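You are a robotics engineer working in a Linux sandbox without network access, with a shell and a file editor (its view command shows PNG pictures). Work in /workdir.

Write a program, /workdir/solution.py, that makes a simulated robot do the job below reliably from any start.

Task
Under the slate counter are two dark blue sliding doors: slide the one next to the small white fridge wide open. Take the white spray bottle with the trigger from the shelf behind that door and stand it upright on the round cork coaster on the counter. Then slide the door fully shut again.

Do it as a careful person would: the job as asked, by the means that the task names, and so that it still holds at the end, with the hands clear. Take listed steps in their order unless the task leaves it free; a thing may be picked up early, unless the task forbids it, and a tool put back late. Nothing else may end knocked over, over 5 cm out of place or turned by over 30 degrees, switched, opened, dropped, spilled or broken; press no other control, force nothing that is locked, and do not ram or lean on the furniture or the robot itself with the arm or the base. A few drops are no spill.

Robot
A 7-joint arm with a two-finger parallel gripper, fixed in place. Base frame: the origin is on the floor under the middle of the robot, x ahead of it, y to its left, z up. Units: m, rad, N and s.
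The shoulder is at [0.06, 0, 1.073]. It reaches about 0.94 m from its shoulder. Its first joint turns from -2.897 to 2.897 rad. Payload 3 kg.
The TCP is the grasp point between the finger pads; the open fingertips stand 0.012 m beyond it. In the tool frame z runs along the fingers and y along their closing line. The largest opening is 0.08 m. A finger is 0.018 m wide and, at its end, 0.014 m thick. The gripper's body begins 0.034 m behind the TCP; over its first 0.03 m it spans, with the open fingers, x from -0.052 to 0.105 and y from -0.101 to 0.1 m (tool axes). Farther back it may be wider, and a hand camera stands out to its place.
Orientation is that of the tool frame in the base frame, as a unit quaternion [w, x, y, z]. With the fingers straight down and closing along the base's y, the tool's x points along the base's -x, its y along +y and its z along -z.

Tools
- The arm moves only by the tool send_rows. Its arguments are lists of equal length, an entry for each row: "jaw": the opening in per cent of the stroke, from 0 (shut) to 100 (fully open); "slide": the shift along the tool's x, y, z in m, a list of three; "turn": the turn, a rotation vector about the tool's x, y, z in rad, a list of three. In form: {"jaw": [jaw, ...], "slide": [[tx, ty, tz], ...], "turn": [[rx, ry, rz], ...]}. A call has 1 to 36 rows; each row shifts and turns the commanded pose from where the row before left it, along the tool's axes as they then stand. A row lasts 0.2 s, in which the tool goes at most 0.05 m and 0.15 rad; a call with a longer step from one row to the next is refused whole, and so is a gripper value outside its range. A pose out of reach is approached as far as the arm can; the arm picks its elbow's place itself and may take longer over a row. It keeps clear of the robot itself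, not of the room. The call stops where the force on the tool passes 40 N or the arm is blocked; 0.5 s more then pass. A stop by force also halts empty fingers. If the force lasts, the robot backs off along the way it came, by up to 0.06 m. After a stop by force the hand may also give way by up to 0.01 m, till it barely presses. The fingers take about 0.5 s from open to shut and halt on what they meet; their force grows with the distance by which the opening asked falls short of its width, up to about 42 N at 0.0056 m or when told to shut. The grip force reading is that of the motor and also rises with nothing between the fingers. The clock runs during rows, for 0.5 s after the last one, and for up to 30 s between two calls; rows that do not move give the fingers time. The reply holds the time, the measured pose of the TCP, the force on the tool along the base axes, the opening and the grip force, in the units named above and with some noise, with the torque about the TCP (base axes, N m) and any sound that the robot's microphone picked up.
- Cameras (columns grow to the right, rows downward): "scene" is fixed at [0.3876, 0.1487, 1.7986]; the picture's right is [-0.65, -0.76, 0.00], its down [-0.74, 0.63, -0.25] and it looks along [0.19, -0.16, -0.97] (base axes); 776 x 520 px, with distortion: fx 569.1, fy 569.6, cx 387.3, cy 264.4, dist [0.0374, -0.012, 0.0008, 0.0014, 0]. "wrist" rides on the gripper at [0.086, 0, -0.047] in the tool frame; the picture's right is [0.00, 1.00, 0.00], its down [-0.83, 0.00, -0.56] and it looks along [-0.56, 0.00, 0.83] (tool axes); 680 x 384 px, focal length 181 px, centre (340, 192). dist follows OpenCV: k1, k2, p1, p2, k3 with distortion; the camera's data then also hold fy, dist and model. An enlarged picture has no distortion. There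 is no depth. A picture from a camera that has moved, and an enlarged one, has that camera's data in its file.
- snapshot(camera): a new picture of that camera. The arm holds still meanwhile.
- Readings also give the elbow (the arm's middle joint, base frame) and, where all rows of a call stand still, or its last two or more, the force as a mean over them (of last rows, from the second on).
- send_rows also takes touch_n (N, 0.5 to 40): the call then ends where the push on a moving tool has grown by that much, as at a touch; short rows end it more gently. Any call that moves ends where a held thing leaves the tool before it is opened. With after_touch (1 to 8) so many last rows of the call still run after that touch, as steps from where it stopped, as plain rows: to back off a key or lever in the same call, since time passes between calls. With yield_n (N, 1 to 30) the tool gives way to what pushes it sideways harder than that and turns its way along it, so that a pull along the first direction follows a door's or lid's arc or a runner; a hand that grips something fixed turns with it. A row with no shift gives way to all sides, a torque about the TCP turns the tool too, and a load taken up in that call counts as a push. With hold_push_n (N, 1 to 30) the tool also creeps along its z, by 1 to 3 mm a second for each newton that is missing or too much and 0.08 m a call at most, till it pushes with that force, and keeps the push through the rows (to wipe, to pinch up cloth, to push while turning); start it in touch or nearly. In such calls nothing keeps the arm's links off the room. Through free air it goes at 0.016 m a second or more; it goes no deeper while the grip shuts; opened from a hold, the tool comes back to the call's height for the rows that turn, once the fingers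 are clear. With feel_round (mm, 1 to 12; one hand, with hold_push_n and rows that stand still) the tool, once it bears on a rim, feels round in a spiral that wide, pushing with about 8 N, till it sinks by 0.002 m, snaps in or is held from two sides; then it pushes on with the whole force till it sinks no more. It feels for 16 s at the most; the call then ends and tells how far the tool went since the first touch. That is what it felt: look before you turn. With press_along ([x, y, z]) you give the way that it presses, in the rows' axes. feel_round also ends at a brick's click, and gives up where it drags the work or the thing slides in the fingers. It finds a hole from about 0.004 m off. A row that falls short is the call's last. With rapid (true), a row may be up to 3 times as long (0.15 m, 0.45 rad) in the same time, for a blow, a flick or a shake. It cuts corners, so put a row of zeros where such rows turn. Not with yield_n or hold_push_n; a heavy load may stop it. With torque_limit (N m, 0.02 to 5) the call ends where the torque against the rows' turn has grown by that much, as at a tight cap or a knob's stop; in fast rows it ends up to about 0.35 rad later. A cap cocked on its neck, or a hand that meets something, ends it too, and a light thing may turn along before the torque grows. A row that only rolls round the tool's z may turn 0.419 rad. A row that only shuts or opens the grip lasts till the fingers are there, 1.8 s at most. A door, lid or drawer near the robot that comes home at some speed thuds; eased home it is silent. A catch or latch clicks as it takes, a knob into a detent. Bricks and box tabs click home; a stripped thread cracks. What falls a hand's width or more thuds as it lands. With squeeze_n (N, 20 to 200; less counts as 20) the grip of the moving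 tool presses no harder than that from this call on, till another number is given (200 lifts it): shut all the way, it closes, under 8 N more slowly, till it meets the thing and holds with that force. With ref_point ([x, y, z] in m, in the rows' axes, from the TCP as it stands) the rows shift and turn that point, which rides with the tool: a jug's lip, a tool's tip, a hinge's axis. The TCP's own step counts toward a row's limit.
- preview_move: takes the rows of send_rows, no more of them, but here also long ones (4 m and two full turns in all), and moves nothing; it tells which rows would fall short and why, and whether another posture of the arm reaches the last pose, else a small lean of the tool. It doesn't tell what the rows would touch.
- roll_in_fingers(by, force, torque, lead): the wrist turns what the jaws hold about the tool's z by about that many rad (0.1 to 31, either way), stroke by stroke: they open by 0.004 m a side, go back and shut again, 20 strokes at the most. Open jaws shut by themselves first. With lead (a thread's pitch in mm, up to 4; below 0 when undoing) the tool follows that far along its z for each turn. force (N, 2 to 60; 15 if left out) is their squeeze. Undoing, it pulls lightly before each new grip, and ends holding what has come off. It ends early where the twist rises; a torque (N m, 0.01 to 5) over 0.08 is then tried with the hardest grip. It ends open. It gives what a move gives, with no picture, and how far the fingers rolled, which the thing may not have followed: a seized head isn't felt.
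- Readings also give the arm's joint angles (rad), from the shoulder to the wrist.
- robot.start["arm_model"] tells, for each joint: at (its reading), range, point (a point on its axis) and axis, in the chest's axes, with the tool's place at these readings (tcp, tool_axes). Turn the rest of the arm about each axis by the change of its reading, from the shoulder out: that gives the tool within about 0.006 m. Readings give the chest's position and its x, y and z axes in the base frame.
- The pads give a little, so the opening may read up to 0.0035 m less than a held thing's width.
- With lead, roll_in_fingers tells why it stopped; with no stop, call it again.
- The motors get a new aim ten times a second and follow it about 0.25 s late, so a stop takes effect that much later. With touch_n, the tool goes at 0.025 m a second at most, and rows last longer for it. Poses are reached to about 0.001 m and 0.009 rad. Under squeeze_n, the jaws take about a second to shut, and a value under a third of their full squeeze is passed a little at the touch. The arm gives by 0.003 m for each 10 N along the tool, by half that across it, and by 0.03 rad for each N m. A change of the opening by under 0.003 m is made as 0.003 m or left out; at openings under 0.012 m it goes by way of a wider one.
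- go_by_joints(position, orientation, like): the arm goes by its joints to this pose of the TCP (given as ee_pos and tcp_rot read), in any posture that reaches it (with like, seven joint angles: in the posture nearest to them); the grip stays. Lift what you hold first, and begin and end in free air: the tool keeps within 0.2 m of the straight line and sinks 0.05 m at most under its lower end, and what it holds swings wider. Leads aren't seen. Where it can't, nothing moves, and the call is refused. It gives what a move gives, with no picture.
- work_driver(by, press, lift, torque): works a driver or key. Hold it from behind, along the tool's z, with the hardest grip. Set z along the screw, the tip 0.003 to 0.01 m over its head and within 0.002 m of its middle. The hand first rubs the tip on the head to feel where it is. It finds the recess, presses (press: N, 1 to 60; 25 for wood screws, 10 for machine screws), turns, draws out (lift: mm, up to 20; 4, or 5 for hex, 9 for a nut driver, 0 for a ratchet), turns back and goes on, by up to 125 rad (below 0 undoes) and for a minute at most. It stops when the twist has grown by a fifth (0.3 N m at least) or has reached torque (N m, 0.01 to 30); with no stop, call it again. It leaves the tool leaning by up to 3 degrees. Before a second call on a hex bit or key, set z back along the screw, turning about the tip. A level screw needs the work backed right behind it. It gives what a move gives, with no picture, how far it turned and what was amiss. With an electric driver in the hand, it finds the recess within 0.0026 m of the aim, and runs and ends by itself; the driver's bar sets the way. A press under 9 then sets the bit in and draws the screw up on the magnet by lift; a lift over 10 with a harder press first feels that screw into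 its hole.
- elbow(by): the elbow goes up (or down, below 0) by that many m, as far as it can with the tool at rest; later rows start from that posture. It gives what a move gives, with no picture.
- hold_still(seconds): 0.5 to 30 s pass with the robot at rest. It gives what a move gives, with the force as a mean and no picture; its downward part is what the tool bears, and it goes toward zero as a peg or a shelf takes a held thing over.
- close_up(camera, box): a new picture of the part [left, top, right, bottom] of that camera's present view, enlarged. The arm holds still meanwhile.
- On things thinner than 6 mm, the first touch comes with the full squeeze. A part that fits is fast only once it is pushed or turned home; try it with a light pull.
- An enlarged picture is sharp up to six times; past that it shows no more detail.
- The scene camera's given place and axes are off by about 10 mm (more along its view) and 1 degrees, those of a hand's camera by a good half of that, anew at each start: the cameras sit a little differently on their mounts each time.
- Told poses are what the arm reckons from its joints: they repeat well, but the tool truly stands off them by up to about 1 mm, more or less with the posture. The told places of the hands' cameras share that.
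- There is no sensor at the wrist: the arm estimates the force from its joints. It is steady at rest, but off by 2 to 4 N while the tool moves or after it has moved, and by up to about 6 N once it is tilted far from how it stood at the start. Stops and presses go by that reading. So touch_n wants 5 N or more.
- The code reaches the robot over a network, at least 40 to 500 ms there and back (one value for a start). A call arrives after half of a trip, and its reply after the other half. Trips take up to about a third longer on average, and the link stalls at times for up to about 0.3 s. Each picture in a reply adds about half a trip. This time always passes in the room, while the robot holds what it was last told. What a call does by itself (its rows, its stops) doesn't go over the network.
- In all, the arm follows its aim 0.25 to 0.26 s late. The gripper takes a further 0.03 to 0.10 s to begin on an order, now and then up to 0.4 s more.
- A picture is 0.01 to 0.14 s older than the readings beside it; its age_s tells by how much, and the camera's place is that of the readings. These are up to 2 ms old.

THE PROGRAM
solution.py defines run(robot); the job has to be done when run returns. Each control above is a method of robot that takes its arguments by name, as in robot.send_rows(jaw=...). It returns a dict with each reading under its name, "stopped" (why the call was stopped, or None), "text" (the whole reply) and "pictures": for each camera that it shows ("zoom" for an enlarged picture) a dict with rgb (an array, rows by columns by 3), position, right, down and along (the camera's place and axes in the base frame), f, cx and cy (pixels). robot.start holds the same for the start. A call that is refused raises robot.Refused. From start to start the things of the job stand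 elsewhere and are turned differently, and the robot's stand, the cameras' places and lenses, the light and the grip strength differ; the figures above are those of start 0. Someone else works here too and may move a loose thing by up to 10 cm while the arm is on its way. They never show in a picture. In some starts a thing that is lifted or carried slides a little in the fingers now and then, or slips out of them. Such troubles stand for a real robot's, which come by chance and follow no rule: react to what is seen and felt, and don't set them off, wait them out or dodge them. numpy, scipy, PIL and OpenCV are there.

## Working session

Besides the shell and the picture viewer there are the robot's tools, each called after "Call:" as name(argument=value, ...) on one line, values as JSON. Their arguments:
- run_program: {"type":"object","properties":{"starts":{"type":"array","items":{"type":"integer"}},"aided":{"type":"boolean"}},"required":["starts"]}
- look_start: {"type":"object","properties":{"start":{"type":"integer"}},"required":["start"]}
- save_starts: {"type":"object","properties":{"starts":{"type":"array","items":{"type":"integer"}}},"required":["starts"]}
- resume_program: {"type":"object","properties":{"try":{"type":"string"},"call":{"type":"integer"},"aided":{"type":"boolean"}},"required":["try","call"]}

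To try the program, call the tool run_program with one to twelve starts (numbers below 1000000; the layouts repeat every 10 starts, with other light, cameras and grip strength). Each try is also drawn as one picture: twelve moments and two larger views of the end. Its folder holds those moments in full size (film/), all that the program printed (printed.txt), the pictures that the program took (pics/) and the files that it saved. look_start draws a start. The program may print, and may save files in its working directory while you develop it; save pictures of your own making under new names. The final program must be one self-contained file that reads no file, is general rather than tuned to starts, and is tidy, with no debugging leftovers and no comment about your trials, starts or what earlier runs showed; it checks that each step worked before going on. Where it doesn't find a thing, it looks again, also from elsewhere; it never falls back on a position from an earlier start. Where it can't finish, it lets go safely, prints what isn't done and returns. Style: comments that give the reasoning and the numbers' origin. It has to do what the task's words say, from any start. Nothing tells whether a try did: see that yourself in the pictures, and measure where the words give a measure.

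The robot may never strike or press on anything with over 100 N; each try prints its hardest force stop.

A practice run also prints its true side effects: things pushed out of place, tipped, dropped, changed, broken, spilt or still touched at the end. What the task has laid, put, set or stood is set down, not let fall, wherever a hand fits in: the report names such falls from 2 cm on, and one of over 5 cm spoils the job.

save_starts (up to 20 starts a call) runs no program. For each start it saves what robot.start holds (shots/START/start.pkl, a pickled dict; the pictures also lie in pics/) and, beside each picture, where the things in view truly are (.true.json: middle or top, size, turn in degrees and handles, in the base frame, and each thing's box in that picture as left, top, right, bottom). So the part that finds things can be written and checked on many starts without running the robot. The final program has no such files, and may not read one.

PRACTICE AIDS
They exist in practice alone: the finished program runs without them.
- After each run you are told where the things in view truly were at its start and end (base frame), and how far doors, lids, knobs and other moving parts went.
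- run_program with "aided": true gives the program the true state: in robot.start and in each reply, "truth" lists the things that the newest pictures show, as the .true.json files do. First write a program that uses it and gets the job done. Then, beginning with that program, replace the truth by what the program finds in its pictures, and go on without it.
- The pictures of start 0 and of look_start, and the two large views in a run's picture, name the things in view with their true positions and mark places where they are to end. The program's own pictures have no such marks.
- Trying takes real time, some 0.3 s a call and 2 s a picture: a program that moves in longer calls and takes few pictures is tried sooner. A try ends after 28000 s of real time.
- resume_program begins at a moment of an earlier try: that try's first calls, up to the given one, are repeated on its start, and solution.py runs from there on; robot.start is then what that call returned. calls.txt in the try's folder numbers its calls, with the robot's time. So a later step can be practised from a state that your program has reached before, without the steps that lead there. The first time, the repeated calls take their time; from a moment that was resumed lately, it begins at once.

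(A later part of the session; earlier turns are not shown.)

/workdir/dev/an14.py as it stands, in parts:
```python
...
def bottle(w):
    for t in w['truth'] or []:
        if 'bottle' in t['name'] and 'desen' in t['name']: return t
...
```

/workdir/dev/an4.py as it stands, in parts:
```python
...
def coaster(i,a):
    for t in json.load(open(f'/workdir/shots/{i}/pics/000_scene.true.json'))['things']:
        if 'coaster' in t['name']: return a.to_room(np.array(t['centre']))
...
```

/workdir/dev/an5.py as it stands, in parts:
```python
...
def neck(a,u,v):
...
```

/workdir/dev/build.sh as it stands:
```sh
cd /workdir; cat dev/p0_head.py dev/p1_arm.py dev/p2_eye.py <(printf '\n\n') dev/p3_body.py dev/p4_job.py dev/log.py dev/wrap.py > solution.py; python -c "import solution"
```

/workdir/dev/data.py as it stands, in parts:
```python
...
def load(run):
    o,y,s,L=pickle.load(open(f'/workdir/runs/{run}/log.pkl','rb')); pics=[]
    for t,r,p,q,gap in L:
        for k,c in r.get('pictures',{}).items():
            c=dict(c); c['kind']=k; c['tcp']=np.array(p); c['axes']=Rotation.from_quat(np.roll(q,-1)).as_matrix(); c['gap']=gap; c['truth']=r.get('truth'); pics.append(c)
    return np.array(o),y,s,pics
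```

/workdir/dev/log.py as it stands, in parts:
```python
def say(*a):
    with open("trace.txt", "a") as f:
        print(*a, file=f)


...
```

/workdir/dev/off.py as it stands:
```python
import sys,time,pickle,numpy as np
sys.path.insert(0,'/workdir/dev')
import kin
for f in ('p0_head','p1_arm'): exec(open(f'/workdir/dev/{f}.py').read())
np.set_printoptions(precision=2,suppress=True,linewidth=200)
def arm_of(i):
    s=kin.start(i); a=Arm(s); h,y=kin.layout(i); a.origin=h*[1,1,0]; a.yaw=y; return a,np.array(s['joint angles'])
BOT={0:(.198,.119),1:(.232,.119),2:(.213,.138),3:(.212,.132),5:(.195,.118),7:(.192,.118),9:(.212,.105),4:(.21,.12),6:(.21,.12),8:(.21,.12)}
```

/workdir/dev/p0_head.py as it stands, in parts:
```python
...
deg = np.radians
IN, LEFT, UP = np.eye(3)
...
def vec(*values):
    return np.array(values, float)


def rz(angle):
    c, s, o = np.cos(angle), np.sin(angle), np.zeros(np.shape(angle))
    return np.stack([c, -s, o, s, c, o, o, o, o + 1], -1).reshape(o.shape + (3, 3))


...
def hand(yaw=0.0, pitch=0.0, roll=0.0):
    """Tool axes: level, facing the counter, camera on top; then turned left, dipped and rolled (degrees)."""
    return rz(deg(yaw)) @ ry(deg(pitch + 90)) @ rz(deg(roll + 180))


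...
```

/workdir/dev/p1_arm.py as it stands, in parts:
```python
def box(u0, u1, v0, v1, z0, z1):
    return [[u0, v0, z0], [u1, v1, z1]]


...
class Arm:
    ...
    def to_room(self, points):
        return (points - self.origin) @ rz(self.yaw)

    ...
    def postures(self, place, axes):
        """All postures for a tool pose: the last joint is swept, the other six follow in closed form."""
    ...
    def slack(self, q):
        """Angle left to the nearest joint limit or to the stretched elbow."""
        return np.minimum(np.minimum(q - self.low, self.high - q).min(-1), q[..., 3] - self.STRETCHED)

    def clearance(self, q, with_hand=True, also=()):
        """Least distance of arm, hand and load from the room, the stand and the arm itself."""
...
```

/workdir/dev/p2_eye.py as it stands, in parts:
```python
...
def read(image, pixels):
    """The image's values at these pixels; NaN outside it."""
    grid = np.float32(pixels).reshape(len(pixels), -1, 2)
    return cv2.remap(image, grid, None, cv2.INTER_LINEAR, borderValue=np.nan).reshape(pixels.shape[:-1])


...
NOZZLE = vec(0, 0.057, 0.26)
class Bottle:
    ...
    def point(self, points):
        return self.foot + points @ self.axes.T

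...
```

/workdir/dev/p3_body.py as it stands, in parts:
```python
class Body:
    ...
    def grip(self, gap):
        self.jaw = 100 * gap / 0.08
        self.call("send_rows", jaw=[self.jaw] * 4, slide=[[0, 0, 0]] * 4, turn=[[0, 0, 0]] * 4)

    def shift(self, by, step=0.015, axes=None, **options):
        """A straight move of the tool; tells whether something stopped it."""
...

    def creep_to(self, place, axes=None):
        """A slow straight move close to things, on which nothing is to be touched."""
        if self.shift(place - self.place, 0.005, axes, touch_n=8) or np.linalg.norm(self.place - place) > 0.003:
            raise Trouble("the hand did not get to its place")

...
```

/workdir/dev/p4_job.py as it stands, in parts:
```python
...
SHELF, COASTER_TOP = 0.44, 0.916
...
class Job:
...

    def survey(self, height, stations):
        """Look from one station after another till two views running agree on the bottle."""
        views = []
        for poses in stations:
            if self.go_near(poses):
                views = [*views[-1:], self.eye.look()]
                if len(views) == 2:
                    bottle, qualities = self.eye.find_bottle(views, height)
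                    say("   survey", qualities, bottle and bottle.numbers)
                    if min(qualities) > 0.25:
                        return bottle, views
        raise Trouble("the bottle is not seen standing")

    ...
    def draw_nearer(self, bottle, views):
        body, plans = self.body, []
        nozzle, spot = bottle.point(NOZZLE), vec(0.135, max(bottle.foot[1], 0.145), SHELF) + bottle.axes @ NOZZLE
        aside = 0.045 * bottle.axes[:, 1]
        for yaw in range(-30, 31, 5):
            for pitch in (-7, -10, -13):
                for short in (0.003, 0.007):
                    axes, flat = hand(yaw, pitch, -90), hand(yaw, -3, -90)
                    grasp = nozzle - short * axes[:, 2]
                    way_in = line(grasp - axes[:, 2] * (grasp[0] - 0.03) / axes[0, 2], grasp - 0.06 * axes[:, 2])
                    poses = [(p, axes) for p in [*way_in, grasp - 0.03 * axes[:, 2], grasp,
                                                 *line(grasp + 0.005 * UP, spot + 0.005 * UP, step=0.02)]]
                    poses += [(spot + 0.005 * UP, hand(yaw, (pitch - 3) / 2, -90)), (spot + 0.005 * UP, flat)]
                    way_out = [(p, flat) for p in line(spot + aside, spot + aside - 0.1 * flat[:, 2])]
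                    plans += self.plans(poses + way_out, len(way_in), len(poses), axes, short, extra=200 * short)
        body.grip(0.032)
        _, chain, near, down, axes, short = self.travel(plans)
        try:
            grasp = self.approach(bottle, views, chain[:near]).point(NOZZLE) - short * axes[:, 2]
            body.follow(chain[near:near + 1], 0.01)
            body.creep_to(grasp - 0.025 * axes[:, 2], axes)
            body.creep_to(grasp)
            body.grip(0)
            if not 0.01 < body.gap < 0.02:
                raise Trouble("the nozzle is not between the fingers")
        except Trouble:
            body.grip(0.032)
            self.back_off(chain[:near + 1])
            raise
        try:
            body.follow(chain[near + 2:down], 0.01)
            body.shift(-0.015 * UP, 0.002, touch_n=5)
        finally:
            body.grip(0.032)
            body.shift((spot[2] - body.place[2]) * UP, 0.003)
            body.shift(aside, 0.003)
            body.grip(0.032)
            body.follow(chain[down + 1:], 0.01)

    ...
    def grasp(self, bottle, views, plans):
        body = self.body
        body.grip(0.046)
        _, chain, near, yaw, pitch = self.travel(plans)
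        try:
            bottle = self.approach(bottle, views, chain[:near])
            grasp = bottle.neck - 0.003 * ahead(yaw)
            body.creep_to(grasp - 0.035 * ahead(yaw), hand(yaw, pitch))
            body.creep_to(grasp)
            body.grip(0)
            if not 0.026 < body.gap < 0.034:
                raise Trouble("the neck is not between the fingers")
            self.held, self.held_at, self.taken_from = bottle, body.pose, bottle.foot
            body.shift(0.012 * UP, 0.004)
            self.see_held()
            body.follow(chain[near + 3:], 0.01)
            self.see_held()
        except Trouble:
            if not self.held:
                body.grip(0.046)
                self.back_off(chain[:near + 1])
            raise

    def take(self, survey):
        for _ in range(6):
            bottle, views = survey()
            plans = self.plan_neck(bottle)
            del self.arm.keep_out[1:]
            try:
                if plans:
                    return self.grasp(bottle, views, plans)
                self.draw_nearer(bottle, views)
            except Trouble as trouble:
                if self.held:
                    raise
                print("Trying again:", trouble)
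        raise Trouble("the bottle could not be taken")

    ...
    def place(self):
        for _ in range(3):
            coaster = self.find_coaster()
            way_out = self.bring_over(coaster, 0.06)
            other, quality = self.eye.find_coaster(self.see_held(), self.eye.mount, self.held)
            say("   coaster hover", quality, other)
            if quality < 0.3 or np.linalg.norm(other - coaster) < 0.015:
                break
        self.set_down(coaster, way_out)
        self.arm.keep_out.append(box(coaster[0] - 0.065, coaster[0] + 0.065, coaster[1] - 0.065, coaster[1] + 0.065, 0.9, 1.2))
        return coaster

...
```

```bash
cd /workdir; for r in 013_start13 013_start5; do echo == $r; sed 's/ q \[[^]]*\]//; s/np.float64(\(-\?[0-9]\.[0-9][0-9]\)[0-9]*)/\1/g; s/ off [0-9.]*//' runs/$r/trace.txt | cut -c1-135 | awk '/survey/&&!s{s=1} s{print} /coaster scene/{exit}' | grep -v snapshot; done
```

```text
== 013_start13
   survey [0.75, 0.72] [ 0.2118  0.1286  0.6305  0.     -0.      0.0641]
38 send_ro 55.1 [-0.0303  0.14    0.6296] F [ 0.2 -2.8 -1.4] gap 0.032 cl 0.146 sl 0.35 {}  
39 go_by_j 56.8 [-0.004   0.1724  0.641 ] F [ 0.7 -2.7  0.2] gap 0.032 cl 0.138 sl 0.27  
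40 go_by_j 58.6 [0.0245 0.2094 0.664 ] F [ 0.7 -2.9 -1. ] gap 0.032 cl 0.136 sl 0.18  
41 go_by_j 59.5 [0.0303 0.2168 0.6694] F [ 0.8 -2.4 -1.1] gap 0.032 cl 0.139 sl 0.16  
   approach [0.72, 0.73, 0.75] [ 0.2132  0.1284  0.6301  0.     -0.     -0.0011]
43 go_by_j 61.0 [0.0532 0.2132 0.6732] F [ 0.7 -2.2 -0.3] gap 0.032 cl 0.122 sl 0.14  
44 go_by_j 62.0 [0.0766 0.2086 0.6781] F [-0.7 -2.4 -1.2] gap 0.032 cl 0.102 sl 0.17  
   approach [0.71, 0.74, 0.73] [ 0.2139  0.1284  0.63    0.     -0.      0.0122]
46 go_by_j 63.7 [0.1226 0.2008 0.6859] F [-0.1 -1.7  0.2] gap 0.032 cl 0.062 sl 0.20  
   approach [0.68, 0.73, 0.75] [ 0.2141  0.1282  0.6297 -0.     -0.     -0.0131]
48 go_by_j 65.3 [0.1468 0.1967 0.6905] F [-1.1 -3.5 -0.2] gap 0.032 cl 0.044 sl 0.19  
   approach [0.72, 0.65, 0.79] [ 0.2114  0.1279  0.6291  0.     -0.     -0.0809]
50 go_by_j 67.0 [0.1763 0.1908 0.6953] F [ 0.5 -2.3 -1.3] gap 0.032 cl 0.027 sl 0.16  
51 send_ro 68.2 [0.1883 0.1897 0.6951] F [ 0.5 -2.4 -1.2] gap 0.032 cl 0.025 sl 0.12 {'touch_n': 8}  
52 send_ro 70.3 [0.2134 0.186  0.7   ] F [-1.  -3.  -0.1] gap 0.032 cl 0.010 sl -0.01 {'touch_n': 8}  
53 send_ro 72.0 [0.2132 0.186  0.6996] F [-1.2 -2.4 -0.2] gap 0.018 cl 0.010 sl 0.00 {}  
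54 go_by_j 73.2 [0.2045 0.1864 0.7043] F [ 0.7 -1.9 -7.6] gap 0.0165 cl 0.013 sl 0.07  
        BOTTLE [0.2178 0.1388 0.578 ] yaw -8.0 tilt 10 [0.437, 0.719] rel [ 0.0133 -0.0476 -0.1263]
55 go_by_j 74.6 [0.1682 0.1933 0.7045] F [-0.4 -2.3 -7.7] gap 0.0165 cl 0.020 sl 0.20  
        BOTTLE [0.1818 0.1458 0.579 ] yaw -8.0 tilt 10 [0.438, 0.72] rel [ 0.0136 -0.0475 -0.1255]
56 go_by_j 75.7 [0.1314 0.202  0.7037] F [ 0.7 -1.8 -7.6] gap 0.0165 cl 0.044 sl 0.25  
        BOTTLE [0.1448 0.1538 0.578 ] yaw -7.0 tilt 10 [0.437, 0.719] rel [ 0.0134 -0.0482 -0.1257]
57 go_by_j 76.7 [0.1311 0.2021 0.7049] F [ 0.3 -0.8 -6.8] gap 0.0165 cl 0.022 sl 0.23  
        BOTTLE [0.1298 0.1558 0.577 ] yaw -8.0 tilt 4 [0.438, 0.717] rel [-0.0013 -0.0463 -0.1279]
58 send_ro 78.0 [0.1309 0.2024 0.7043] F [-0.4 -0.7 -4.5] gap 0.0165 cl 0.023 sl 0.24 {'touch_n': 5} stopped in row 3: the force on the
        BOTTLE [0.1308 0.1558 0.577 ] yaw -7.0 tilt 4 [0.438, 0.716] rel [-0.0001 -0.0466 -0.1273]
59 send_ro 79.4 [0.1325 0.2019 0.7062] F [ 0.1 -0.6  1.7] gap 0.031 cl 0.021 sl 0.24 {}  
        BOTTLE [0.1338 0.1558 0.577 ] yaw -7.0 tilt 3 [0.439, 0.715] rel [ 0.0013 -0.0461 -0.1292]
60 send_ro 80.7 [0.1331 0.2018 0.702 ] F [ 1.  -0.2  3.6] gap 0.0307 cl 0.023 sl 0.25 {}  
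        BOTTLE [0.1348 0.1548 0.577 ] yaw -7.0 tilt 3 [0.439, 0.715] rel [ 0.0017 -0.047  -0.125 ]
61 send_ro 84.5 [0.1293 0.2463 0.697 ] F [ 0.3 -2.4 -0.9] gap 0.0315 cl 0.031 sl 0.20 {}  
        BOTTLE [0.1378 0.1628 0.575 ] yaw -6.0 tilt 0 [0.44, 0.71] rel [ 0.0085 -0.0835 -0.122 ]
62 send_ro 85.9 [0.1292 0.2461 0.6973] F [ 0.7 -2.4 -0.8] gap 0.0315 cl 0.030 sl 0.20 {}  
63 go_by_j 86.9 [0.1036 0.2507 0.6985] F [ 0.  -1.7 -0.1] gap 0.0315 cl 0.052 sl 0.23  
64 go_by_j 88.2 [0.0303 0.2632 0.695 ] F [ 0.4 -2.5 -1. ] gap 0.0315 cl 0.118 sl 0.27  
65 go_by_j 90.0 [0.0029 0.28   0.6617] F [ 0.7 -1.8  0.1] gap 0.0315 cl 0.127 sl 0.23  
66 go_by_j 91.6 [-0.0233  0.296   0.6353] F [ 0.3 -2.3 -0.8] gap 0.0315 cl 0.128 sl 0.17  
67 go_by_j 92.6 [-0.0301  0.3002  0.6299] F [ 0.2 -1.7 -0.7] gap 0.0315 cl 0.132 sl 0.15  
69 go_by_j 94.9 [-0.03    0.1415  0.6301] F [-0.3 -2.1 -0.9] gap 0.0315 cl 0.146 sl 0.35  
   survey [0.83, 0.75] [ 0.1376  0.1584  0.6303  0.      0.     -0.1131]
71 send_ro 99.7 [-0.0302  0.14    0.6298] F [-0.5 -2.1 -1.1] gap 0.0455 cl 0.146 sl 0.35 {}  
72 go_by_j 101.5 [0.0196 0.1789 0.6302] F [-0.2 -2.  -0.2] gap 0.0455 cl 0.137 sl 0.29  
   approach [0.79, 0.78, 0.88] [ 0.1397  0.1586  0.6301 -0.      0.     -0.0844]
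74 go_by_j 103.2 [0.0426 0.1739 0.6303] F [ 0.7 -2.4 -0.2] gap 0.0455 cl 0.127 sl 0.26  
75 go_by_j 104.1 [0.066  0.1703 0.6302] F [-1.1 -2.   0.1] gap 0.0455 cl 0.108 sl 0.25  
   approach [0.79, 0.77, 0.86] [ 0.1393  0.1587  0.6301  0.      0.     -0.1133]
77 go_by_j 106.5 [0.0904 0.1672 0.6301] F [ 0.3 -2.2  0.2] gap 0.0455 cl 0.090 sl 0.22  
   approach [0.79, 0.77, 0.86] [ 0.1392  0.1588  0.6301 -0.      0.     -0.1142]
79 send_ro 108.4 [0.1016 0.165  0.6302] F [ 0.2 -2.5 -0.1] gap 0.0455 cl 0.083 sl 0.20 {'touch_n': 8}  
80 send_ro 110.6 [0.1357 0.1594 0.63  ] F [-0.6 -1.2  0.3] gap 0.0455 cl 0.063 sl 0.12 {'touch_n': 8}  
81 send_ro 112.2 [0.1364 0.1586 0.631 ] F [-0.4  0.1  1. ] gap 0.0302 cl 0.064 sl 0.11 {}  
        BOTTLE [0.1378 0.1618 0.575 ] yaw -6.0 tilt 0 [0.44, 0.71] rel [ 0.0014  0.0032 -0.056 ]
82 send_ro 113.4 [0.1362 0.1589 0.6419] F [-0.1 -1.6 -8.9] gap 0.0302 cl 0.052 sl 0.15 {}  
        BOTTLE [0.1378 0.1618 0.586 ] yaw -6.0 tilt 1 [0.451, 0.722] rel [ 0.0016  0.0029 -0.0559]
   held 0.8217270081109367 [ 0.1377  0.1584  0.6409  0.0201  0.0139 -0.0985] [ 0.0015 -0.0005 -0.001 ]
84 go_by_j 115.6 [0.0955 0.1656 0.6601] F [-0.6 -2.  -8.2] gap 0.0302 cl 0.065 sl 0.25  
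        BOTTLE [0.0978 0.1688 0.604 ] yaw -6.0 tilt 1 [0.469, 0.74] rel [ 0.0023  0.0032 -0.0561]
85 go_by_j 116.6 [0.07   0.1703 0.6605] F [-0.2 -3.2 -8.1] gap 0.0302 cl 0.088 sl 0.28  
        BOTTLE [0.0718 0.1728 0.605 ] yaw -6.0 tilt 1 [0.469, 0.74] rel [ 0.0018  0.0025 -0.0555]
86 go_by_j 117.7 [0.0202 0.1792 0.6604] F [ 0.4 -2.3 -8. ] gap 0.0297 cl 0.110 sl 0.30  
        BOTTLE [0.0208 0.1818 0.601 ] yaw -2.0 tilt 1 [0.465, 0.737] rel [ 0.0006  0.0026 -0.0594]
   held 0.8538407446632923 [ 0.0224  0.1789  0.6551  0.0247  0.04   -0.0209] [ 0.0022 -0.0003 -0.0053]
   coaster scene 0.9402642 [0.162 0.266 0.916]
== 013_start5
   survey [0.82, 0.78] [0.1945 0.1151 0.6297 0.     0.     0.039 ]
32 send_ro 56.4 [-0.0302  0.1398  0.6299] F [-1.7  0.9 -0.9] gap 0.032 cl 0.142 sl 0.27 {}  
33 go_by_j 58.3 [-0.1495  0.0204  0.6041] F [ 2.  -2.2 -2.4] gap 0.032 cl 0.140 sl 0.26  
34 go_by_j 60.0 [-0.3221 -0.002   0.5589] F [ 4.1 -3.5 -2.8] gap 0.032 cl 0.108 sl 0.22  
35 go_by_j 61.8 [-0.4616  0.0952  0.5188] F [ 3.8 -3.8 -3.6] gap 0.032 cl 0.111 sl 0.21  
36 go_by_j 63.5 [-0.4888  0.2626  0.5048] F [ 1.7 -4.4 -3.3] gap 0.032 cl 0.103 sl 0.18  
37 go_by_j 65.3 [-0.3827  0.4011  0.5296] F [ 1.7 -3.6 -3.2] gap 0.032 cl 0.141 sl 0.17  
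38 go_by_j 67.0 [-0.1982  0.4219  0.5828] F [-0.1 -1.2 -1.9] gap 0.032 cl 0.136 sl 0.15  
39 go_by_j 68.8 [-0.0327  0.3074  0.6374] F [-0.2  0.3 -1.8] gap 0.032 cl 0.133 sl 0.13  
40 go_by_j 70.3 [0.03   0.1711 0.6629] F [-1.1  1.5 -3.2] gap 0.032 cl 0.126 sl 0.12  
   approach [0.78, 0.74, 0.75] [0.1953 0.1146 0.6281 0.     0.     0.0356]
42 go_by_j 72.2 [0.0551 0.1721 0.669 ] F [-2.6 -1.2 -4.4] gap 0.032 cl 0.109 sl 0.16  
43 go_by_j 73.3 [0.0806 0.1721 0.6745] F [-0.4  0.9 -2.1] gap 0.032 cl 0.092 sl 0.17  
   approach [0.79, 0.74, 0.81] [ 0.1947  0.1148  0.6281 -0.      0.      0.0126]
45 go_by_j 75.3 [0.1311 0.1727 0.6865] F [-3.   0.7 -2.7] gap 0.032 cl 0.066 sl 0.17  
   approach [0.79, 0.74, 0.74] [ 0.1946  0.1148  0.628   0.      0.     -0.0181]
47 go_by_j 77.2 [0.1594 0.172  0.6926] F [-1.3 -0.7 -2.9] gap 0.032 cl 0.047 sl 0.15  
48 send_ro 78.3 [0.1684 0.1716 0.6939] F [-0.7 -1.7 -2.8] gap 0.032 cl 0.044 sl 0.13 {'touch_n': 8}  
49 send_ro 80.1 [0.1927 0.1718 0.6976] F [-1.2 -1.4 -2. ] gap 0.032 cl 0.030 sl 0.08 {'touch_n': 8}  
50 send_ro 81.8 [0.1936 0.1716 0.6986] F [-1.6 -1.5 -0.2] gap 0.019 cl 0.028 sl 0.08 {}  
51 go_by_j 82.9 [0.1883 0.1719 0.7029] F [-2.   0.  -8.1] gap 0.0182 cl 0.028 sl 0.11  
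        BOTTLE [0.1948 0.1231 0.577 ] yaw -4.3 tilt 5 [0.438, 0.716] rel [ 0.0065 -0.0488 -0.1259]
52 go_by_j 84.1 [0.1608 0.1873 0.7037] F [-1.   0.  -6.9] gap 0.0164 cl 0.035 sl 0.19  
        BOTTLE [0.1809 0.1402 0.578 ] yaw -9.3 tilt 13 [0.436, 0.721] rel [ 0.0201 -0.0471 -0.1257]
53 go_by_j 85.5 [0.1322 0.202  0.705 ] F [ 3.6 -1.5 -7.8] gap 0.0169 cl 0.052 sl 0.23  
        BOTTLE [0.1529 0.1583 0.579 ] yaw -10.3 tilt 13 [0.435, 0.722] rel [ 0.0207 -0.0437 -0.126 ]
54 go_by_j 86.7 [0.1334 0.2022 0.7053] F [ 0.7  0.2 -5.7] gap 0.0166 cl 0.020 sl 0.30  
        BOTTLE [0.1359 0.1564 0.578 ] yaw -9.3 tilt 5 [0.438, 0.718] rel [ 0.0025 -0.0458 -0.1273]
55 send_ro 88.0 [0.1335 0.2026 0.7051] F [-0.1  0.7 -4.4] gap 0.0166 cl 0.019 sl 0.30 {'touch_n': 5} stopped in row 3: the force on the
56 send_ro 89.8 [0.1332 0.2027 0.7063] F [0.5 2.1 1. ] gap 0.0309 cl 0.019 sl 0.30 {}  
        BOTTLE [0.1369 0.1584 0.577 ] yaw -8.3 tilt 4 [0.438, 0.717] rel [ 0.0037 -0.0443 -0.1293]
57 send_ro 91.1 [0.1347 0.2024 0.702 ] F [-0.3  3.7  3.5] gap 0.0302 cl 0.021 sl 0.30 {}  
        BOTTLE [0.1379 0.1574 0.577 ] yaw -8.3 tilt 4 [0.438, 0.717] rel [ 0.0032 -0.045  -0.125 ]
58 send_ro 95.0 [0.1311 0.2465 0.6988] F [-0.9 -0.9 -1.1] gap 0.0317 cl 0.026 sl 0.25 {}  
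        BOTTLE [0.143  0.1663 0.575 ] yaw -7.3 tilt 0 [0.44, 0.71] rel [ 0.0118 -0.0802 -0.1238]
59 send_ro 96.5 [0.1311 0.2466 0.6988] F [-1.  -0.9 -1. ] gap 0.0317 cl 0.026 sl 0.25 {}  
60 go_by_j 97.6 [0.1057 0.2469 0.699 ] F [ 0.8 -1.3 -1.7] gap 0.0317 cl 0.046 sl 0.28  
61 go_by_j 99.0 [0.0314 0.2467 0.6944] F [0.4 1.6 0.2] gap 0.0317 cl 0.117 sl 0.34  
62 go_by_j 100.9 [0.0044 0.2726 0.6625] F [ 0.7 -0.9 -1.5] gap 0.0317 cl 0.138 sl 0.25  
63 go_by_j 102.6 [-0.0231  0.2946  0.6362] F [ 0.7 -2.5 -0.7] gap 0.0317 cl 0.133 sl 0.17  
64 go_by_j 103.7 [-0.0297  0.2999  0.6303] F [1.3 0.5 0.1] gap 0.0317 cl 0.134 sl 0.15  
66 go_by_j 105.5 [-0.0305  0.1399  0.63  ] F [-2.   1.1 -2.3] gap 0.0317 cl 0.145 sl 0.35  
   survey [0.82, 0.78] [ 0.1426  0.1637  0.6295  0.      0.     -0.1494]
68 send_ro 110.3 [-0.0304  0.1401  0.63  ] F [-1.8  1.  -2.8] gap 0.0455 cl 0.145 sl 0.35 {}  
69 go_by_j 111.5 [0.0194 0.1636 0.6293] F [-1.9  0.1 -2.8] gap 0.0455 cl 0.130 sl 0.30  
   approach [0.80, 0.79, 0.83] [ 0.1435  0.1639  0.6293  0.      0.     -0.1504]
71 go_by_j 113.5 [0.0697 0.1637 0.6287] F [-1.6 -0.3 -2.1] gap 0.0455 cl 0.092 sl 0.27  
   approach [0.79, 0.79, 0.84] [ 0.1435  0.164   0.6292 -0.      0.     -0.1471]
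73 go_by_j 115.3 [0.0942 0.1631 0.6295] F [-0.4  1.1 -1.7] gap 0.0455 cl 0.076 sl 0.24  
   approach [0.79, 0.78, 0.83] [ 0.1434  0.164   0.6293  0.      0.     -0.1451]
75 send_ro 117.5 [0.1063 0.1642 0.6294] F [-3.4 -0.6 -2.9] gap 0.0455 cl 0.071 sl 0.22 {'touch_n': 8}  
76 send_ro 119.7 [0.14   0.1644 0.6292] F [-2.6 -0.8 -2.5] gap 0.0455 cl 0.057 sl 0.16 {'touch_n': 8}  
77 send_ro 121.4 [0.1399 0.1643 0.6293] F [-2.8 -2.  -3. ] gap 0.0302 cl 0.057 sl 0.16 {}  
78 send_ro 122.7 [0.1395 0.1652 0.6402] F [  0.6  -1.1 -13.7] gap 0.0304 cl 0.052 sl 0.19 {}  
        BOTTLE [0.143  0.1673 0.586 ] yaw -7.3 tilt 0 [0.451, 0.721] rel [ 0.0035  0.0021 -0.0542]
        BOTTLE [0.144  0.1673 0.586 ] yaw -7.3 tilt 1 [0.451, 0.722] rel [ 0.0045  0.0021 -0.0542]
   held 0.7883941361538356 [ 0.1425  0.1659  0.6403  0.0037  0.0137 -0.1226] [0.003  0.0006 0.0001]
80 go_by_j 124.7 [0.1198 0.1637 0.6503] F [-0.4  0.5 -9.4] gap 0.0304 cl 0.056 sl 0.26  
        BOTTLE [0.124  0.1654 0.596 ] yaw -7.3 tilt 1 [0.461, 0.731] rel [ 0.0042  0.0017 -0.0543]
81 go_by_j 125.8 [0.0997 0.1636 0.6595] F [ -1.    2.2 -10.7] gap 0.0304 cl 0.062 sl 0.30  
        BOTTLE [0.104  0.1655 0.605 ] yaw -7.3 tilt 1 [0.47, 0.741] rel [ 0.0043  0.0019 -0.0545]
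82 go_by_j 126.9 [0.073  0.1633 0.6599] F [-3.   0.2 -9.5] gap 0.0304 cl 0.083 sl 0.31  
        BOTTLE [0.077  0.1656 0.605 ] yaw -7.3 tilt 1 [0.47, 0.741] rel [ 0.004   0.0023 -0.0549]
83 go_by_j 128.3 [0.0199 0.1631 0.6588] F [  0.1   0.1 -10.4] gap 0.0304 cl 0.116 sl 0.34  
        BOTTLE [0.024  0.1649 0.605 ] yaw -7.3 tilt 0 [0.469, 0.74] rel [ 0.0041  0.0018 -0.0538]
        BOTTLE [0.024  0.1659 0.605 ] yaw -7.3 tilt 0 [0.469, 0.74] rel [ 0.0041  0.0028 -0.0538]
   held 0.8967309149104608 [ 0.023   0.1643  0.6585  0.0066  0.0206 -0.122 ] [ 0.0032  0.0012 -0.0003]
   coaster scene 0.96668583 [0.066 0.284 0.916]
```

```bash
cd /workdir; cat > dev/an26.py <<'EOF'
exec(open('/workdir/dev/off.py').read())
def ahead(y): return rz(deg(y))@IN
for L,b in ((5,(.195,.116)),(0,(.198,.116)),(9,(.212,.103)),(6,(.21,.12))):
    a,q=arm_of(L)
    for z in (0.189,0.195,0.216):
      for short in (0.003,0.007):
        best=[]
        for yaw in range(-45,21,5):
            for pitch in (-10,-5,0,5,10,15):
                p=vec(*b,0.44+z)-short*ahead(yaw); Q=a.postures(p,hand(yaw,pitch))
                if not len(Q): continue
                c,s=a.clearance(Q),a.slack(Q); m=np.minimum(c/0.012,s/0.03); k=m.argmax(); best.append((round(m[k],2),yaw,pitch,round(c[k],3),round(s[k],3)))
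        print(L,z,short,[tuple(map(float,x)) for x in sorted(best)[::-1][:2]])
EOF
python dev/an26.py; grep -h "holds\|grip" runs/013_start5/calls.txt | head -3; python - <<'EOF'
import pickle
for r in ('0','13','22','5'):
    L=pickle.load(open(f'/workdir/runs/013_start{r}/log.pkl','rb'))[3]
    print(r,[(x[1]['finger_gap'],x[1]['finger_force']) for x in L if 'finger_force' in x[1] and 0.028<x[1]['finger_gap']<0.0305 and x[1]['finger_force']>5][::3])
EOF
```

```text
5 0.189 0.003 []
5 0.189 0.007 [(0.83, -20.0, 10.0, 0.019, 0.025), (0.5, -25.0, 10.0, 0.022, 0.015)]
5 0.195 0.003 [(0.6, -20.0, 10.0, 0.013, 0.018), (-2.19, 0.0, 10.0, -0.026, 0.014)]
5 0.195 0.007 [(1.77, -20.0, 5.0, 0.029, 0.053), (1.51, -30.0, 10.0, 0.019, 0.045)]
5 0.216 0.003 [(2.25, -25.0, 0.0, 0.027, 0.096), (2.25, -30.0, 0.0, 0.03, 0.068)]
5 0.216 0.007 [(2.53, -20.0, -5.0, 0.04, 0.076), (2.5, -30.0, 0.0, 0.03, 0.093)]
0 0.189 0.003 [(2.89, -10.0, -10.0, 0.035, 0.088), (2.79, -15.0, -10.0, 0.033, 0.091)]
0 0.189 0.007 [(3.01, -10.0, -10.0, 0.036, 0.09), (2.91, -15.0, -10.0, 0.035, 0.094)]
0 0.195 0.003 [(2.82, -15.0, -10.0, 0.034, 0.092), (2.8, -10.0, -10.0, 0.035, 0.084)]
0 0.195 0.007 [(2.97, -15.0, -10.0, 0.036, 0.093), (2.91, -10.0, -10.0, 0.035, 0.093)]
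0 0.216 0.003 [(3.54, -15.0, -5.0, 0.042, 0.114), (3.24, -15.0, -10.0, 0.046, 0.097)]
0 0.216 0.007 [(3.63, -15.0, -5.0, 0.044, 0.109), (3.6, -15.0, -10.0, 0.048, 0.108)]
9 0.189 0.003 [(2.54, -40.0, 10.0, 0.03, 0.092), (2.4, -40.0, 5.0, 0.029, 0.08)]
9 0.189 0.007 [(2.61, -40.0, 10.0, 0.031, 0.08), (2.46, -30.0, -5.0, 0.03, 0.075)]
9 0.195 0.003 [(2.64, -15.0, 0.0, 0.035, 0.079), (2.49, -15.0, 5.0, 0.03, 0.08)]
9 0.195 0.007 [(2.75, -15.0, 0.0, 0.035, 0.083), (2.58, -15.0, 5.0, 0.031, 0.081)]
9 0.216 0.003 [(3.03, -15.0, -5.0, 0.036, 0.107), (2.75, -15.0, -10.0, 0.041, 0.082)]
9 0.216 0.007 [(3.12, -15.0, -5.0, 0.037, 0.106), (2.82, -15.0, -10.0, 0.041, 0.085)]
6 0.189 0.003 [(3.19, -25.0, 0.0, 0.038, 0.096), (3.08, -30.0, 5.0, 0.037, 0.101)]
6 0.189 0.007 [(3.38, -25.0, 0.0, 0.041, 0.101), (3.27, -15.0, -5.0, 0.039, 0.106)]
6 0.195 0.003 [(3.19, -20.0, -5.0, 0.04, 0.096), (3.08, -25.0, 0.0, 0.037, 0.123)]
6 0.195 0.007 [(3.49, -20.0, -5.0, 0.042, 0.105), (3.3, -30.0, 0.0, 0.04, 0.101)]
6 0.216 0.003 [(3.5, -30.0, -5.0, 0.042, 0.105), (3.34, -20.0, -10.0, 0.04, 0.127)]
6 0.216 0.007 [(3.61, -30.0, -5.0, 0.043, 0.114), (3.54, -25.0, -10.0, 0.043, 0.11)]
0 [(0.0301, 42.1), (0.029, 37.4), (0.029, 37.6), (0.029, 37.9), (0.0287, 36.8)]
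13 [(0.0302, 30.1), (0.0302, 30.2), (0.0297, 30.1), (0.0297, 30.6), (0.0297, 29.7), (0.029, 29.9), (0.029, 29.7), (0.029, 30.5), (0.029, 30.2)]
22 [(0.0303, 23.7), (0.0303, 24.2), (0.0303, 24.2), (0.0301, 24.2), (0.029, 24.1), (0.029, 24.1)]
5 [(0.0302, 20.6), (0.0304, 20.4), (0.0302, 20.1), (0.0302, 19.7), (0.0296, 20.2), (0.0294, 19.7), (0.0294, 20.0)]
```

```bash
cd /workdir; python - <<'EOF'
s=open('dev/p4_job.py').read()
s=s.replace('''        nozzle, spot = bottle.point(NOZZLE), vec(0.135, max(bottle.foot[1], 0.145), SHELF) + bottle.axes @ NOZZLE
''','''        shoulder, v = self.arm.to_room(self.arm.shoulder), max(bottle.foot[1], 0.145)
        u = shoulder[0] + np.sqrt(max(0.91 ** 2 - (shoulder[1] - v) ** 2 - (shoulder[2] - bottle.neck[2]) ** 2, 0))
        nozzle, spot = bottle.point(NOZZLE), vec(max(min(u, bottle.foot[0] - 0.02), 0.135), v, SHELF) + bottle.axes @ NOZZLE
''')
s=s.replace('''            for pitch in (-7, -10, -13):
                for short in (0.003, 0.007):''','''            for pitch in (-4, -7, -10, -13):
                for short in (0.003, 0.006, 0.009):''')
s=s.replace("axes, short, extra=200 * short)","axes, short, extra=300 * short + (pitch / 10) ** 2)")
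s=s.replace('''            body.creep_to(grasp)
            body.grip(0)
            if not 0.01 < body.gap < 0.02:''','''            body.creep_to(grasp, within=0.012 - short)
            body.grip(0)
            if not 0.01 < body.gap < 0.022:''')
s=s.replace('''            body.shift(aside, 0.003)
            body.grip(0.032)
''','''            body.shift(aside, 0.003)
''')
s=s.replace('''            del self.arm.keep_out[1:]
''','')
s=s.replace('''                    if min(qualities) > 0.25:
''','''                    if min(qualities) > 0.25:
                        self.keep_clear_of(bottle.foot)
''')
s=s.replace('''            self.held, self.held_at, self.taken_from = bottle, body.pose, bottle.foot
''','''            self.held, self.held_at, self.taken_from = bottle, body.pose, bottle.foot
            del self.arm.keep_out[1:]
''')
s=s.replace('''        self.arm.keep_out.append(box(coaster[0] - 0.065, coaster[0] + 0.065, coaster[1] - 0.065, coaster[1] + 0.065, 0.9, 1.2))
''','''        self.keep_clear_of(coaster)
''')
s=s.replace('''    def survey(self, height, stations):''','''    def keep_clear_of(self, foot):
        self.arm.keep_out[1:] = [[foot - vec(0.065, 0.065, 0), foot + vec(0.065, 0.065, 0.28)]]

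    def survey(self, height, stations):''')
open('dev/p4_job.py','w').write(s)
s=open('dev/p3_body.py').read()
s=s.replace("def creep_to(self, place, axes=None):","def creep_to(self, place, axes=None, within=0.003):").replace("np.linalg.norm(self.place - place) > 0.003:","np.linalg.norm(self.place - place) > within:")
open('dev/p3_body.py','w').write(s)
s=open('dev/log.py').read()
s=s.replace("        print(*a, file=f)","        print(*[np.round(x, 2) if isinstance(x, (list, float, np.floating)) and not (isinstance(x, list) and x and isinstance(x[0], str)) else x for x in a], file=f)")
open('dev/log.py','w').write(s)
EOF
bash dev/build.sh
```

```text
(no output)
```

Call:
run_program(starts=[41,43,44,45,46,47,48,49,52,53], aided=true)

```text
start 41: the program ran to its end; ended at 171 s after 128 calls; force stops 0; side effects: none; picture: runs/014_start41/film.png
truly, at the start (base frame, m): shelf cupboard sliding door middle [0.487, 0.303, 0.441], slid to 0.0 (shut 0.0, open 0.54); cork coaster middle [0.623, 0.393, 0.913], turned 115.0 degrees
truly, at the end (base frame, m): shelf cupboard sliding door middle [0.487, 0.303, 0.441], slid to -0.0 (shut 0.0, open 0.54); desengordurante bottle middle [0.63, 0.394, 1.051], turned -65.0 degrees; cork coaster middle [0.623, 0.393, 0.913], turned 115.0 degrees; small fridge door middle [0.927, -0.142, 0.451], turned to 0.0 degrees (shut 0.0, open 112.0)
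truly, parts that move: shelf cupboard sliding door slides from 0 (shut) to 540 (open) mm: 0 at the start, 0 to 540 on the way, -0 at the end; small fridge door turns from 0 (shut) to 112 (open) degrees: 0 at the start, 0 to 0 on the way, 0 at the end; sink cupboard sliding door slides from 0 (shut) to 540 (open) mm: 0 at the start, 0 to 0 on the way, 0 at the end; desengordurante bottle trigger turns from 0 (shut) to 20 (open) degrees: -0 at the start, -0 to -0 on the way, -0 at the end
Done: the bottle stands on the coaster and the door is shut.

start 43: the program ran to its end; ended at 212 s after 146 calls; force stops 0; side effects: none; picture: runs/014_start43/film.png
truly, at the start (base frame, m): shelf cupboard sliding door middle [0.708, -0.08, 0.441], slid to 0.0 (shut 0.0, open 0.54); cork coaster middle [0.85, -0.11, 0.913], turned -1.0 degrees
truly, at the end (base frame, m): shelf cupboard sliding door middle [0.708, -0.08, 0.441], slid to -0.0 (shut 0.0, open 0.54); desengordurante bottle middle [0.859, -0.109, 1.051], turned -113.0 degrees; cork coaster middle [0.85, -0.11, 0.913], turned -2.0 degrees; small fridge door middle [0.705, -0.706, 0.451], turned to 0.0 degrees (shut 0.0, open 112.0)
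truly, parts that move: shelf cupboard sliding door slides from 0 (shut) to 540 (open) mm: 0 at the start, 0 to 540 on the way, -0 at the end; small fridge door turns from 0 (shut) to 112 (open) degrees: 0 at the start, 0 to 0 on the way, 0 at the end; sink cupboard sliding door slides from 0 (shut) to 540 (open) mm: 0 at the start, 0 to 0 on the way, 0 at the end; desengordurante bottle trigger turns from 0 (shut) to 20 (open) degrees: -0 at the start, -0 to -0 on the way, -0 at the end
Done: the bottle stands on the coaster and the door is shut.

start 44: the program ran to its end; ended at 145 s after 108 calls; force stops 0; side effects: none; picture: runs/014_start44/film.png
truly, at the start (base frame, m): shelf cupboard sliding door middle [0.659, 0.07, 0.441], slid to 0.0 (shut 0.0, open 0.54); cork coaster middle [0.774, 0.034, 0.913], turned 170.0 degrees
truly, at the end (base frame, m): shelf cupboard sliding door middle [0.659, 0.07, 0.441], slid to -0.0 (shut 0.0, open 0.54); desengordurante bottle middle [0.789, 0.029, 1.051], turned -101.0 degrees; cork coaster middle [0.774, 0.034, 0.913], turned 170.0 degrees; small fridge door middle [0.655, -0.556, 0.451], turned to 0.0 degrees (shut 0.0, open 112.0)
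truly, parts that move: shelf cupboard sliding door slides from 0 (shut) to 540 (open) mm: 0 at the start, 0 to 540 on the way, -0 at the end; small fridge door turns from 0 (shut) to 112 (open) degrees: 0 at the start, 0 to 0 on the way, 0 at the end; sink cupboard sliding door slides from 0 (shut) to 540 (open) mm: 0 at the start, 0 to 0 on the way, 0 at the end; desengordurante bottle trigger turns from 0 (shut) to 20 (open) degrees: -0 at the start, -0 to -0 on the way, -0 at the end
Done: the bottle stands on the coaster and the door is shut.

start 45: the program ran to its end; ended at 243 s after 147 calls; force stops 0; side effects: none; picture: runs/014_start45/film.png
truly, at the start (base frame, m): shelf cupboard sliding door middle [0.708, 0.02, 0.441], slid to 0.0 (shut 0.0, open 0.54); cork coaster middle [0.777, 0.018, 0.913], turned 123.0 degrees
truly, at the end (base frame, m): shelf cupboard sliding door middle [0.708, 0.02, 0.441], slid to -0.0 (shut 0.0, open 0.54); desengordurante bottle middle [0.788, 0.016, 1.051], turned -142.0 degrees; cork coaster middle [0.777, 0.018, 0.913], turned 123.0 degrees; small fridge door middle [0.705, -0.606, 0.451], turned to 0.0 degrees (shut 0.0, open 112.0)
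truly, parts that move: shelf cupboard sliding door slides from 0 (shut) to 540 (open) mm: 0 at the start, 0 to 540 on the way, -0 at the end; small fridge door turns from 0 (shut) to 112 (open) degrees: 0 at the start, 0 to 0 on the way, 0 at the end; sink cupboard sliding door slides from 0 (shut) to 540 (open) mm: 0 at the start, 0 to 0 on the way, 0 at the end; desengordurante bottle trigger turns from 0 (shut) to 20 (open) degrees: -0 at the start, -0 to -0 on the way, -0 at the end
Done: the bottle stands on the coaster and the door is shut.

start 46: the program ran to its end; ended at 216 s after 132 calls; force stops 0; side effects: none; picture: runs/014_start46/film.png
truly, at the start (base frame, m): shelf cupboard sliding door middle [0.381, 0.551, 0.441], slid to 0.0 (shut 0.0, open 0.54); cork coaster middle [0.472, 0.641, 0.913], turned 113.0 degrees
truly, at the end (base frame, m): shelf cupboard sliding door middle [0.381, 0.551, 0.441], slid to -0.0 (shut 0.0, open 0.54); desengordurante bottle middle [0.477, 0.642, 1.051], turned -67.0 degrees; cork coaster middle [0.472, 0.641, 0.913], turned 113.0 degrees; small fridge door middle [0.821, 0.106, 0.451], turned to 0.0 degrees (shut 0.0, open 112.0)
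truly, parts that move: shelf cupboard sliding door slides from 0 (shut) to 540 (open) mm: 0 at the start, 0 to 540 on the way, -0 at the end; small fridge door turns from 0 (shut) to 112 (open) degrees: 0 at the start, 0 to 0 on the way, 0 at the end; sink cupboard sliding door slides from 0 (shut) to 540 (open) mm: 0 at the start, 0 to 0 on the way, 0 at the end; desengordurante bottle trigger turns from 0 (shut) to 20 (open) degrees: -0 at the start, -0 to -0 on the way, -0 at the end
Done: the bottle stands on the coaster and the door is shut.

start 47: the program ran to its end; ended at 171 s after 116 calls; force stops 0; side effects: none; picture: runs/014_start47/film.png
truly, at the start (base frame, m): shelf cupboard sliding door middle [0.658, 0.07, 0.441], slid to 0.0 (shut 0.0, open 0.54); cork coaster middle [0.81, 0.033, 0.913], turned 4.0 degrees
truly, at the end (base frame, m): shelf cupboard sliding door middle [0.658, 0.07, 0.441], slid to -0.0 (shut 0.0, open 0.54); desengordurante bottle middle [0.823, 0.028, 1.051], turned -125.0 degrees; cork coaster middle [0.81, 0.033, 0.913], turned 4.0 degrees; small fridge door middle [0.655, -0.556, 0.451], turned to 0.0 degrees (shut 0.0, open 112.0)
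truly, parts that move: shelf cupboard sliding door slides from 0 (shut) to 540 (open) mm: 0 at the start, 0 to 540 on the way, -0 at the end; small fridge door turns from 0 (shut) to 112 (open) degrees: 0 at the start, 0 to 0 on the way, 0 at the end; sink cupboard sliding door slides from 0 (shut) to 540 (open) mm: 0 at the start, 0 to 0 on the way, 0 at the end; desengordurante bottle trigger turns from 0 (shut) to 20 (open) degrees: -0 at the start, -0 to -0 on the way, -0 at the end
Done: the bottle stands on the coaster and the door is shut.

start 48: the program ran to its end; ended at 221 s after 139 calls; force stops 0; side effects: none; picture: runs/014_start48/film.png
truly, at the start (base frame, m): shelf cupboard sliding door middle [0.416, 0.445, 0.441], slid to 0.0 (shut 0.0, open 0.54); cork coaster middle [0.557, 0.539, 0.913], turned 98.0 degrees
truly, at the end (base frame, m): shelf cupboard sliding door middle [0.416, 0.445, 0.441], slid to -0.0 (shut 0.0, open 0.54); desengordurante bottle middle [0.563, 0.546, 1.051], turned -65.0 degrees; cork coaster middle [0.557, 0.539, 0.913], turned 98.0 degrees; small fridge door middle [0.856, 0.0, 0.451], turned to 0.0 degrees (shut 0.0, open 112.0)
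truly, parts that move: shelf cupboard sliding door slides from 0 (shut) to 540 (open) mm: 0 at the start, 0 to 540 on the way, -0 at the end; small fridge door turns from 0 (shut) to 112 (open) degrees: 0 at the start, 0 to 0 on the way, 0 at the end; sink cupboard sliding door slides from 0 (shut) to 540 (open) mm: 0 at the start, 0 to 0 on the way, 0 at the end; desengordurante bottle trigger turns from 0 (shut) to 20 (open) degrees: -0 at the start, -0 to -0 on the way, -0 at the end
Done: the bottle stands on the coaster and the door is shut.

start 49: the program ran to its end; ended at 173 s after 117 calls; force stops 0; side effects: none; picture: runs/014_start49/film.png
truly, at the start (base frame, m): shelf cupboard sliding door middle [0.658, 0.02, 0.441], slid to 0.0 (shut 0.0, open 0.54); cork coaster middle [0.829, -0.01, 0.913], turned -53.0 degrees
truly, at the end (base frame, m): shelf cupboard sliding door middle [0.658, 0.02, 0.441], slid to -0.0 (shut 0.0, open 0.54); desengordurante bottle middle [0.835, -0.011, 1.051], turned -111.0 degrees; cork coaster middle [0.829, -0.01, 0.913], turned -53.0 degrees; small fridge door middle [0.655, -0.606, 0.451], turned to 0.0 degrees (shut 0.0, open 112.0)
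truly, parts that move: shelf cupboard sliding door slides from 0 (shut) to 540 (open) mm: 0 at the start, 0 to 540 on the way, -0 at the end; small fridge door turns from 0 (shut) to 112 (open) degrees: 0 at the start, 0 to 0 on the way, 0 at the end; sink cupboard sliding door slides from 0 (shut) to 540 (open) mm: 0 at the start, 0 to 0 on the way, 0 at the end; desengordurante bottle trigger turns from 0 (shut) to 20 (open) degrees: -0 at the start, -0 to -0 on the way, -0 at the end
Done: the bottle stands on the coaster and the door is shut.

start 52: the program ran to its end; ended at 165 s after 110 calls; force stops 0; side effects: none; picture: runs/014_start52/film.png
truly, at the start (base frame, m): shelf cupboard sliding door middle [0.657, -0.133, 0.441], slid to 0.0 (shut 0.0, open 0.54); cork coaster middle [0.767, -0.264, 0.913], turned -152.0 degrees
truly, at the end (base frame, m): shelf cupboard sliding door middle [0.657, -0.133, 0.441], slid to -0.0 (shut 0.0, open 0.54); desengordurante bottle middle [0.769, -0.273, 1.051], turned -156.0 degrees; cork coaster middle [0.766, -0.264, 0.913], turned -152.0 degrees; small fridge door middle [0.212, -0.573, 0.451], turned to 0.0 degrees (shut 0.0, open 112.0)
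truly, parts that move: shelf cupboard sliding door slides from 0 (shut) to 540 (open) mm: 0 at the start, 0 to 540 on the way, -0 at the end; small fridge door turns from 0 (shut) to 112 (open) degrees: 0 at the start, 0 to 0 on the way, 0 at the end; sink cupboard sliding door slides from 0 (shut) to 540 (open) mm: 0 at the start, 0 to 0 on the way, 0 at the end; desengordurante bottle trigger turns from 0 (shut) to 20 (open) degrees: -0 at the start, -0 to -0 on the way, -0 at the end
Done: the bottle stands on the coaster and the door is shut.

start 53: the program ran to its end; ended at 210 s after 148 calls; force stops 0; side effects: none; picture: runs/014_start53/film.png
truly, at the start (base frame, m): shelf cupboard sliding door middle [0.708, -0.08, 0.441], slid to 0.0 (shut 0.0, open 0.54); cork coaster middle [0.85, -0.11, 0.913], turned -2.0 degrees
truly, at the end (base frame, m): shelf cupboard sliding door middle [0.708, -0.08, 0.441], slid to -0.0 (shut 0.0, open 0.54); desengordurante bottle middle [0.862, -0.113, 1.051], turned -124.0 degrees; cork coaster middle [0.85, -0.11, 0.913], turned -2.0 degrees; small fridge door middle [0.705, -0.706, 0.451], turned to 0.0 degrees (shut 0.0, open 112.0)
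truly, parts that move: shelf cupboard sliding door slides from 0 (shut) to 540 (open) mm: 0 at the start, 0 to 540 on the way, -0 at the end; small fridge door turns from 0 (shut) to 112 (open) degrees: 0 at the start, 0 to 0 on the way, 0 at the end; sink cupboard sliding door slides from 0 (shut) to 540 (open) mm: 0 at the start, 0 to 0 on the way, 0 at the end; desengordurante bottle trigger turns from 0 (shut) to 20 (open) degrees: -0 at the start, -0 to -0 on the way, -0 at the end; sink tap lever turns from 0 (shut) to 70 (open) degrees: 0 at the start, 0 to 0 on the way, 0 at the end
Done: the bottle stands on the coaster and the door is shut.
```

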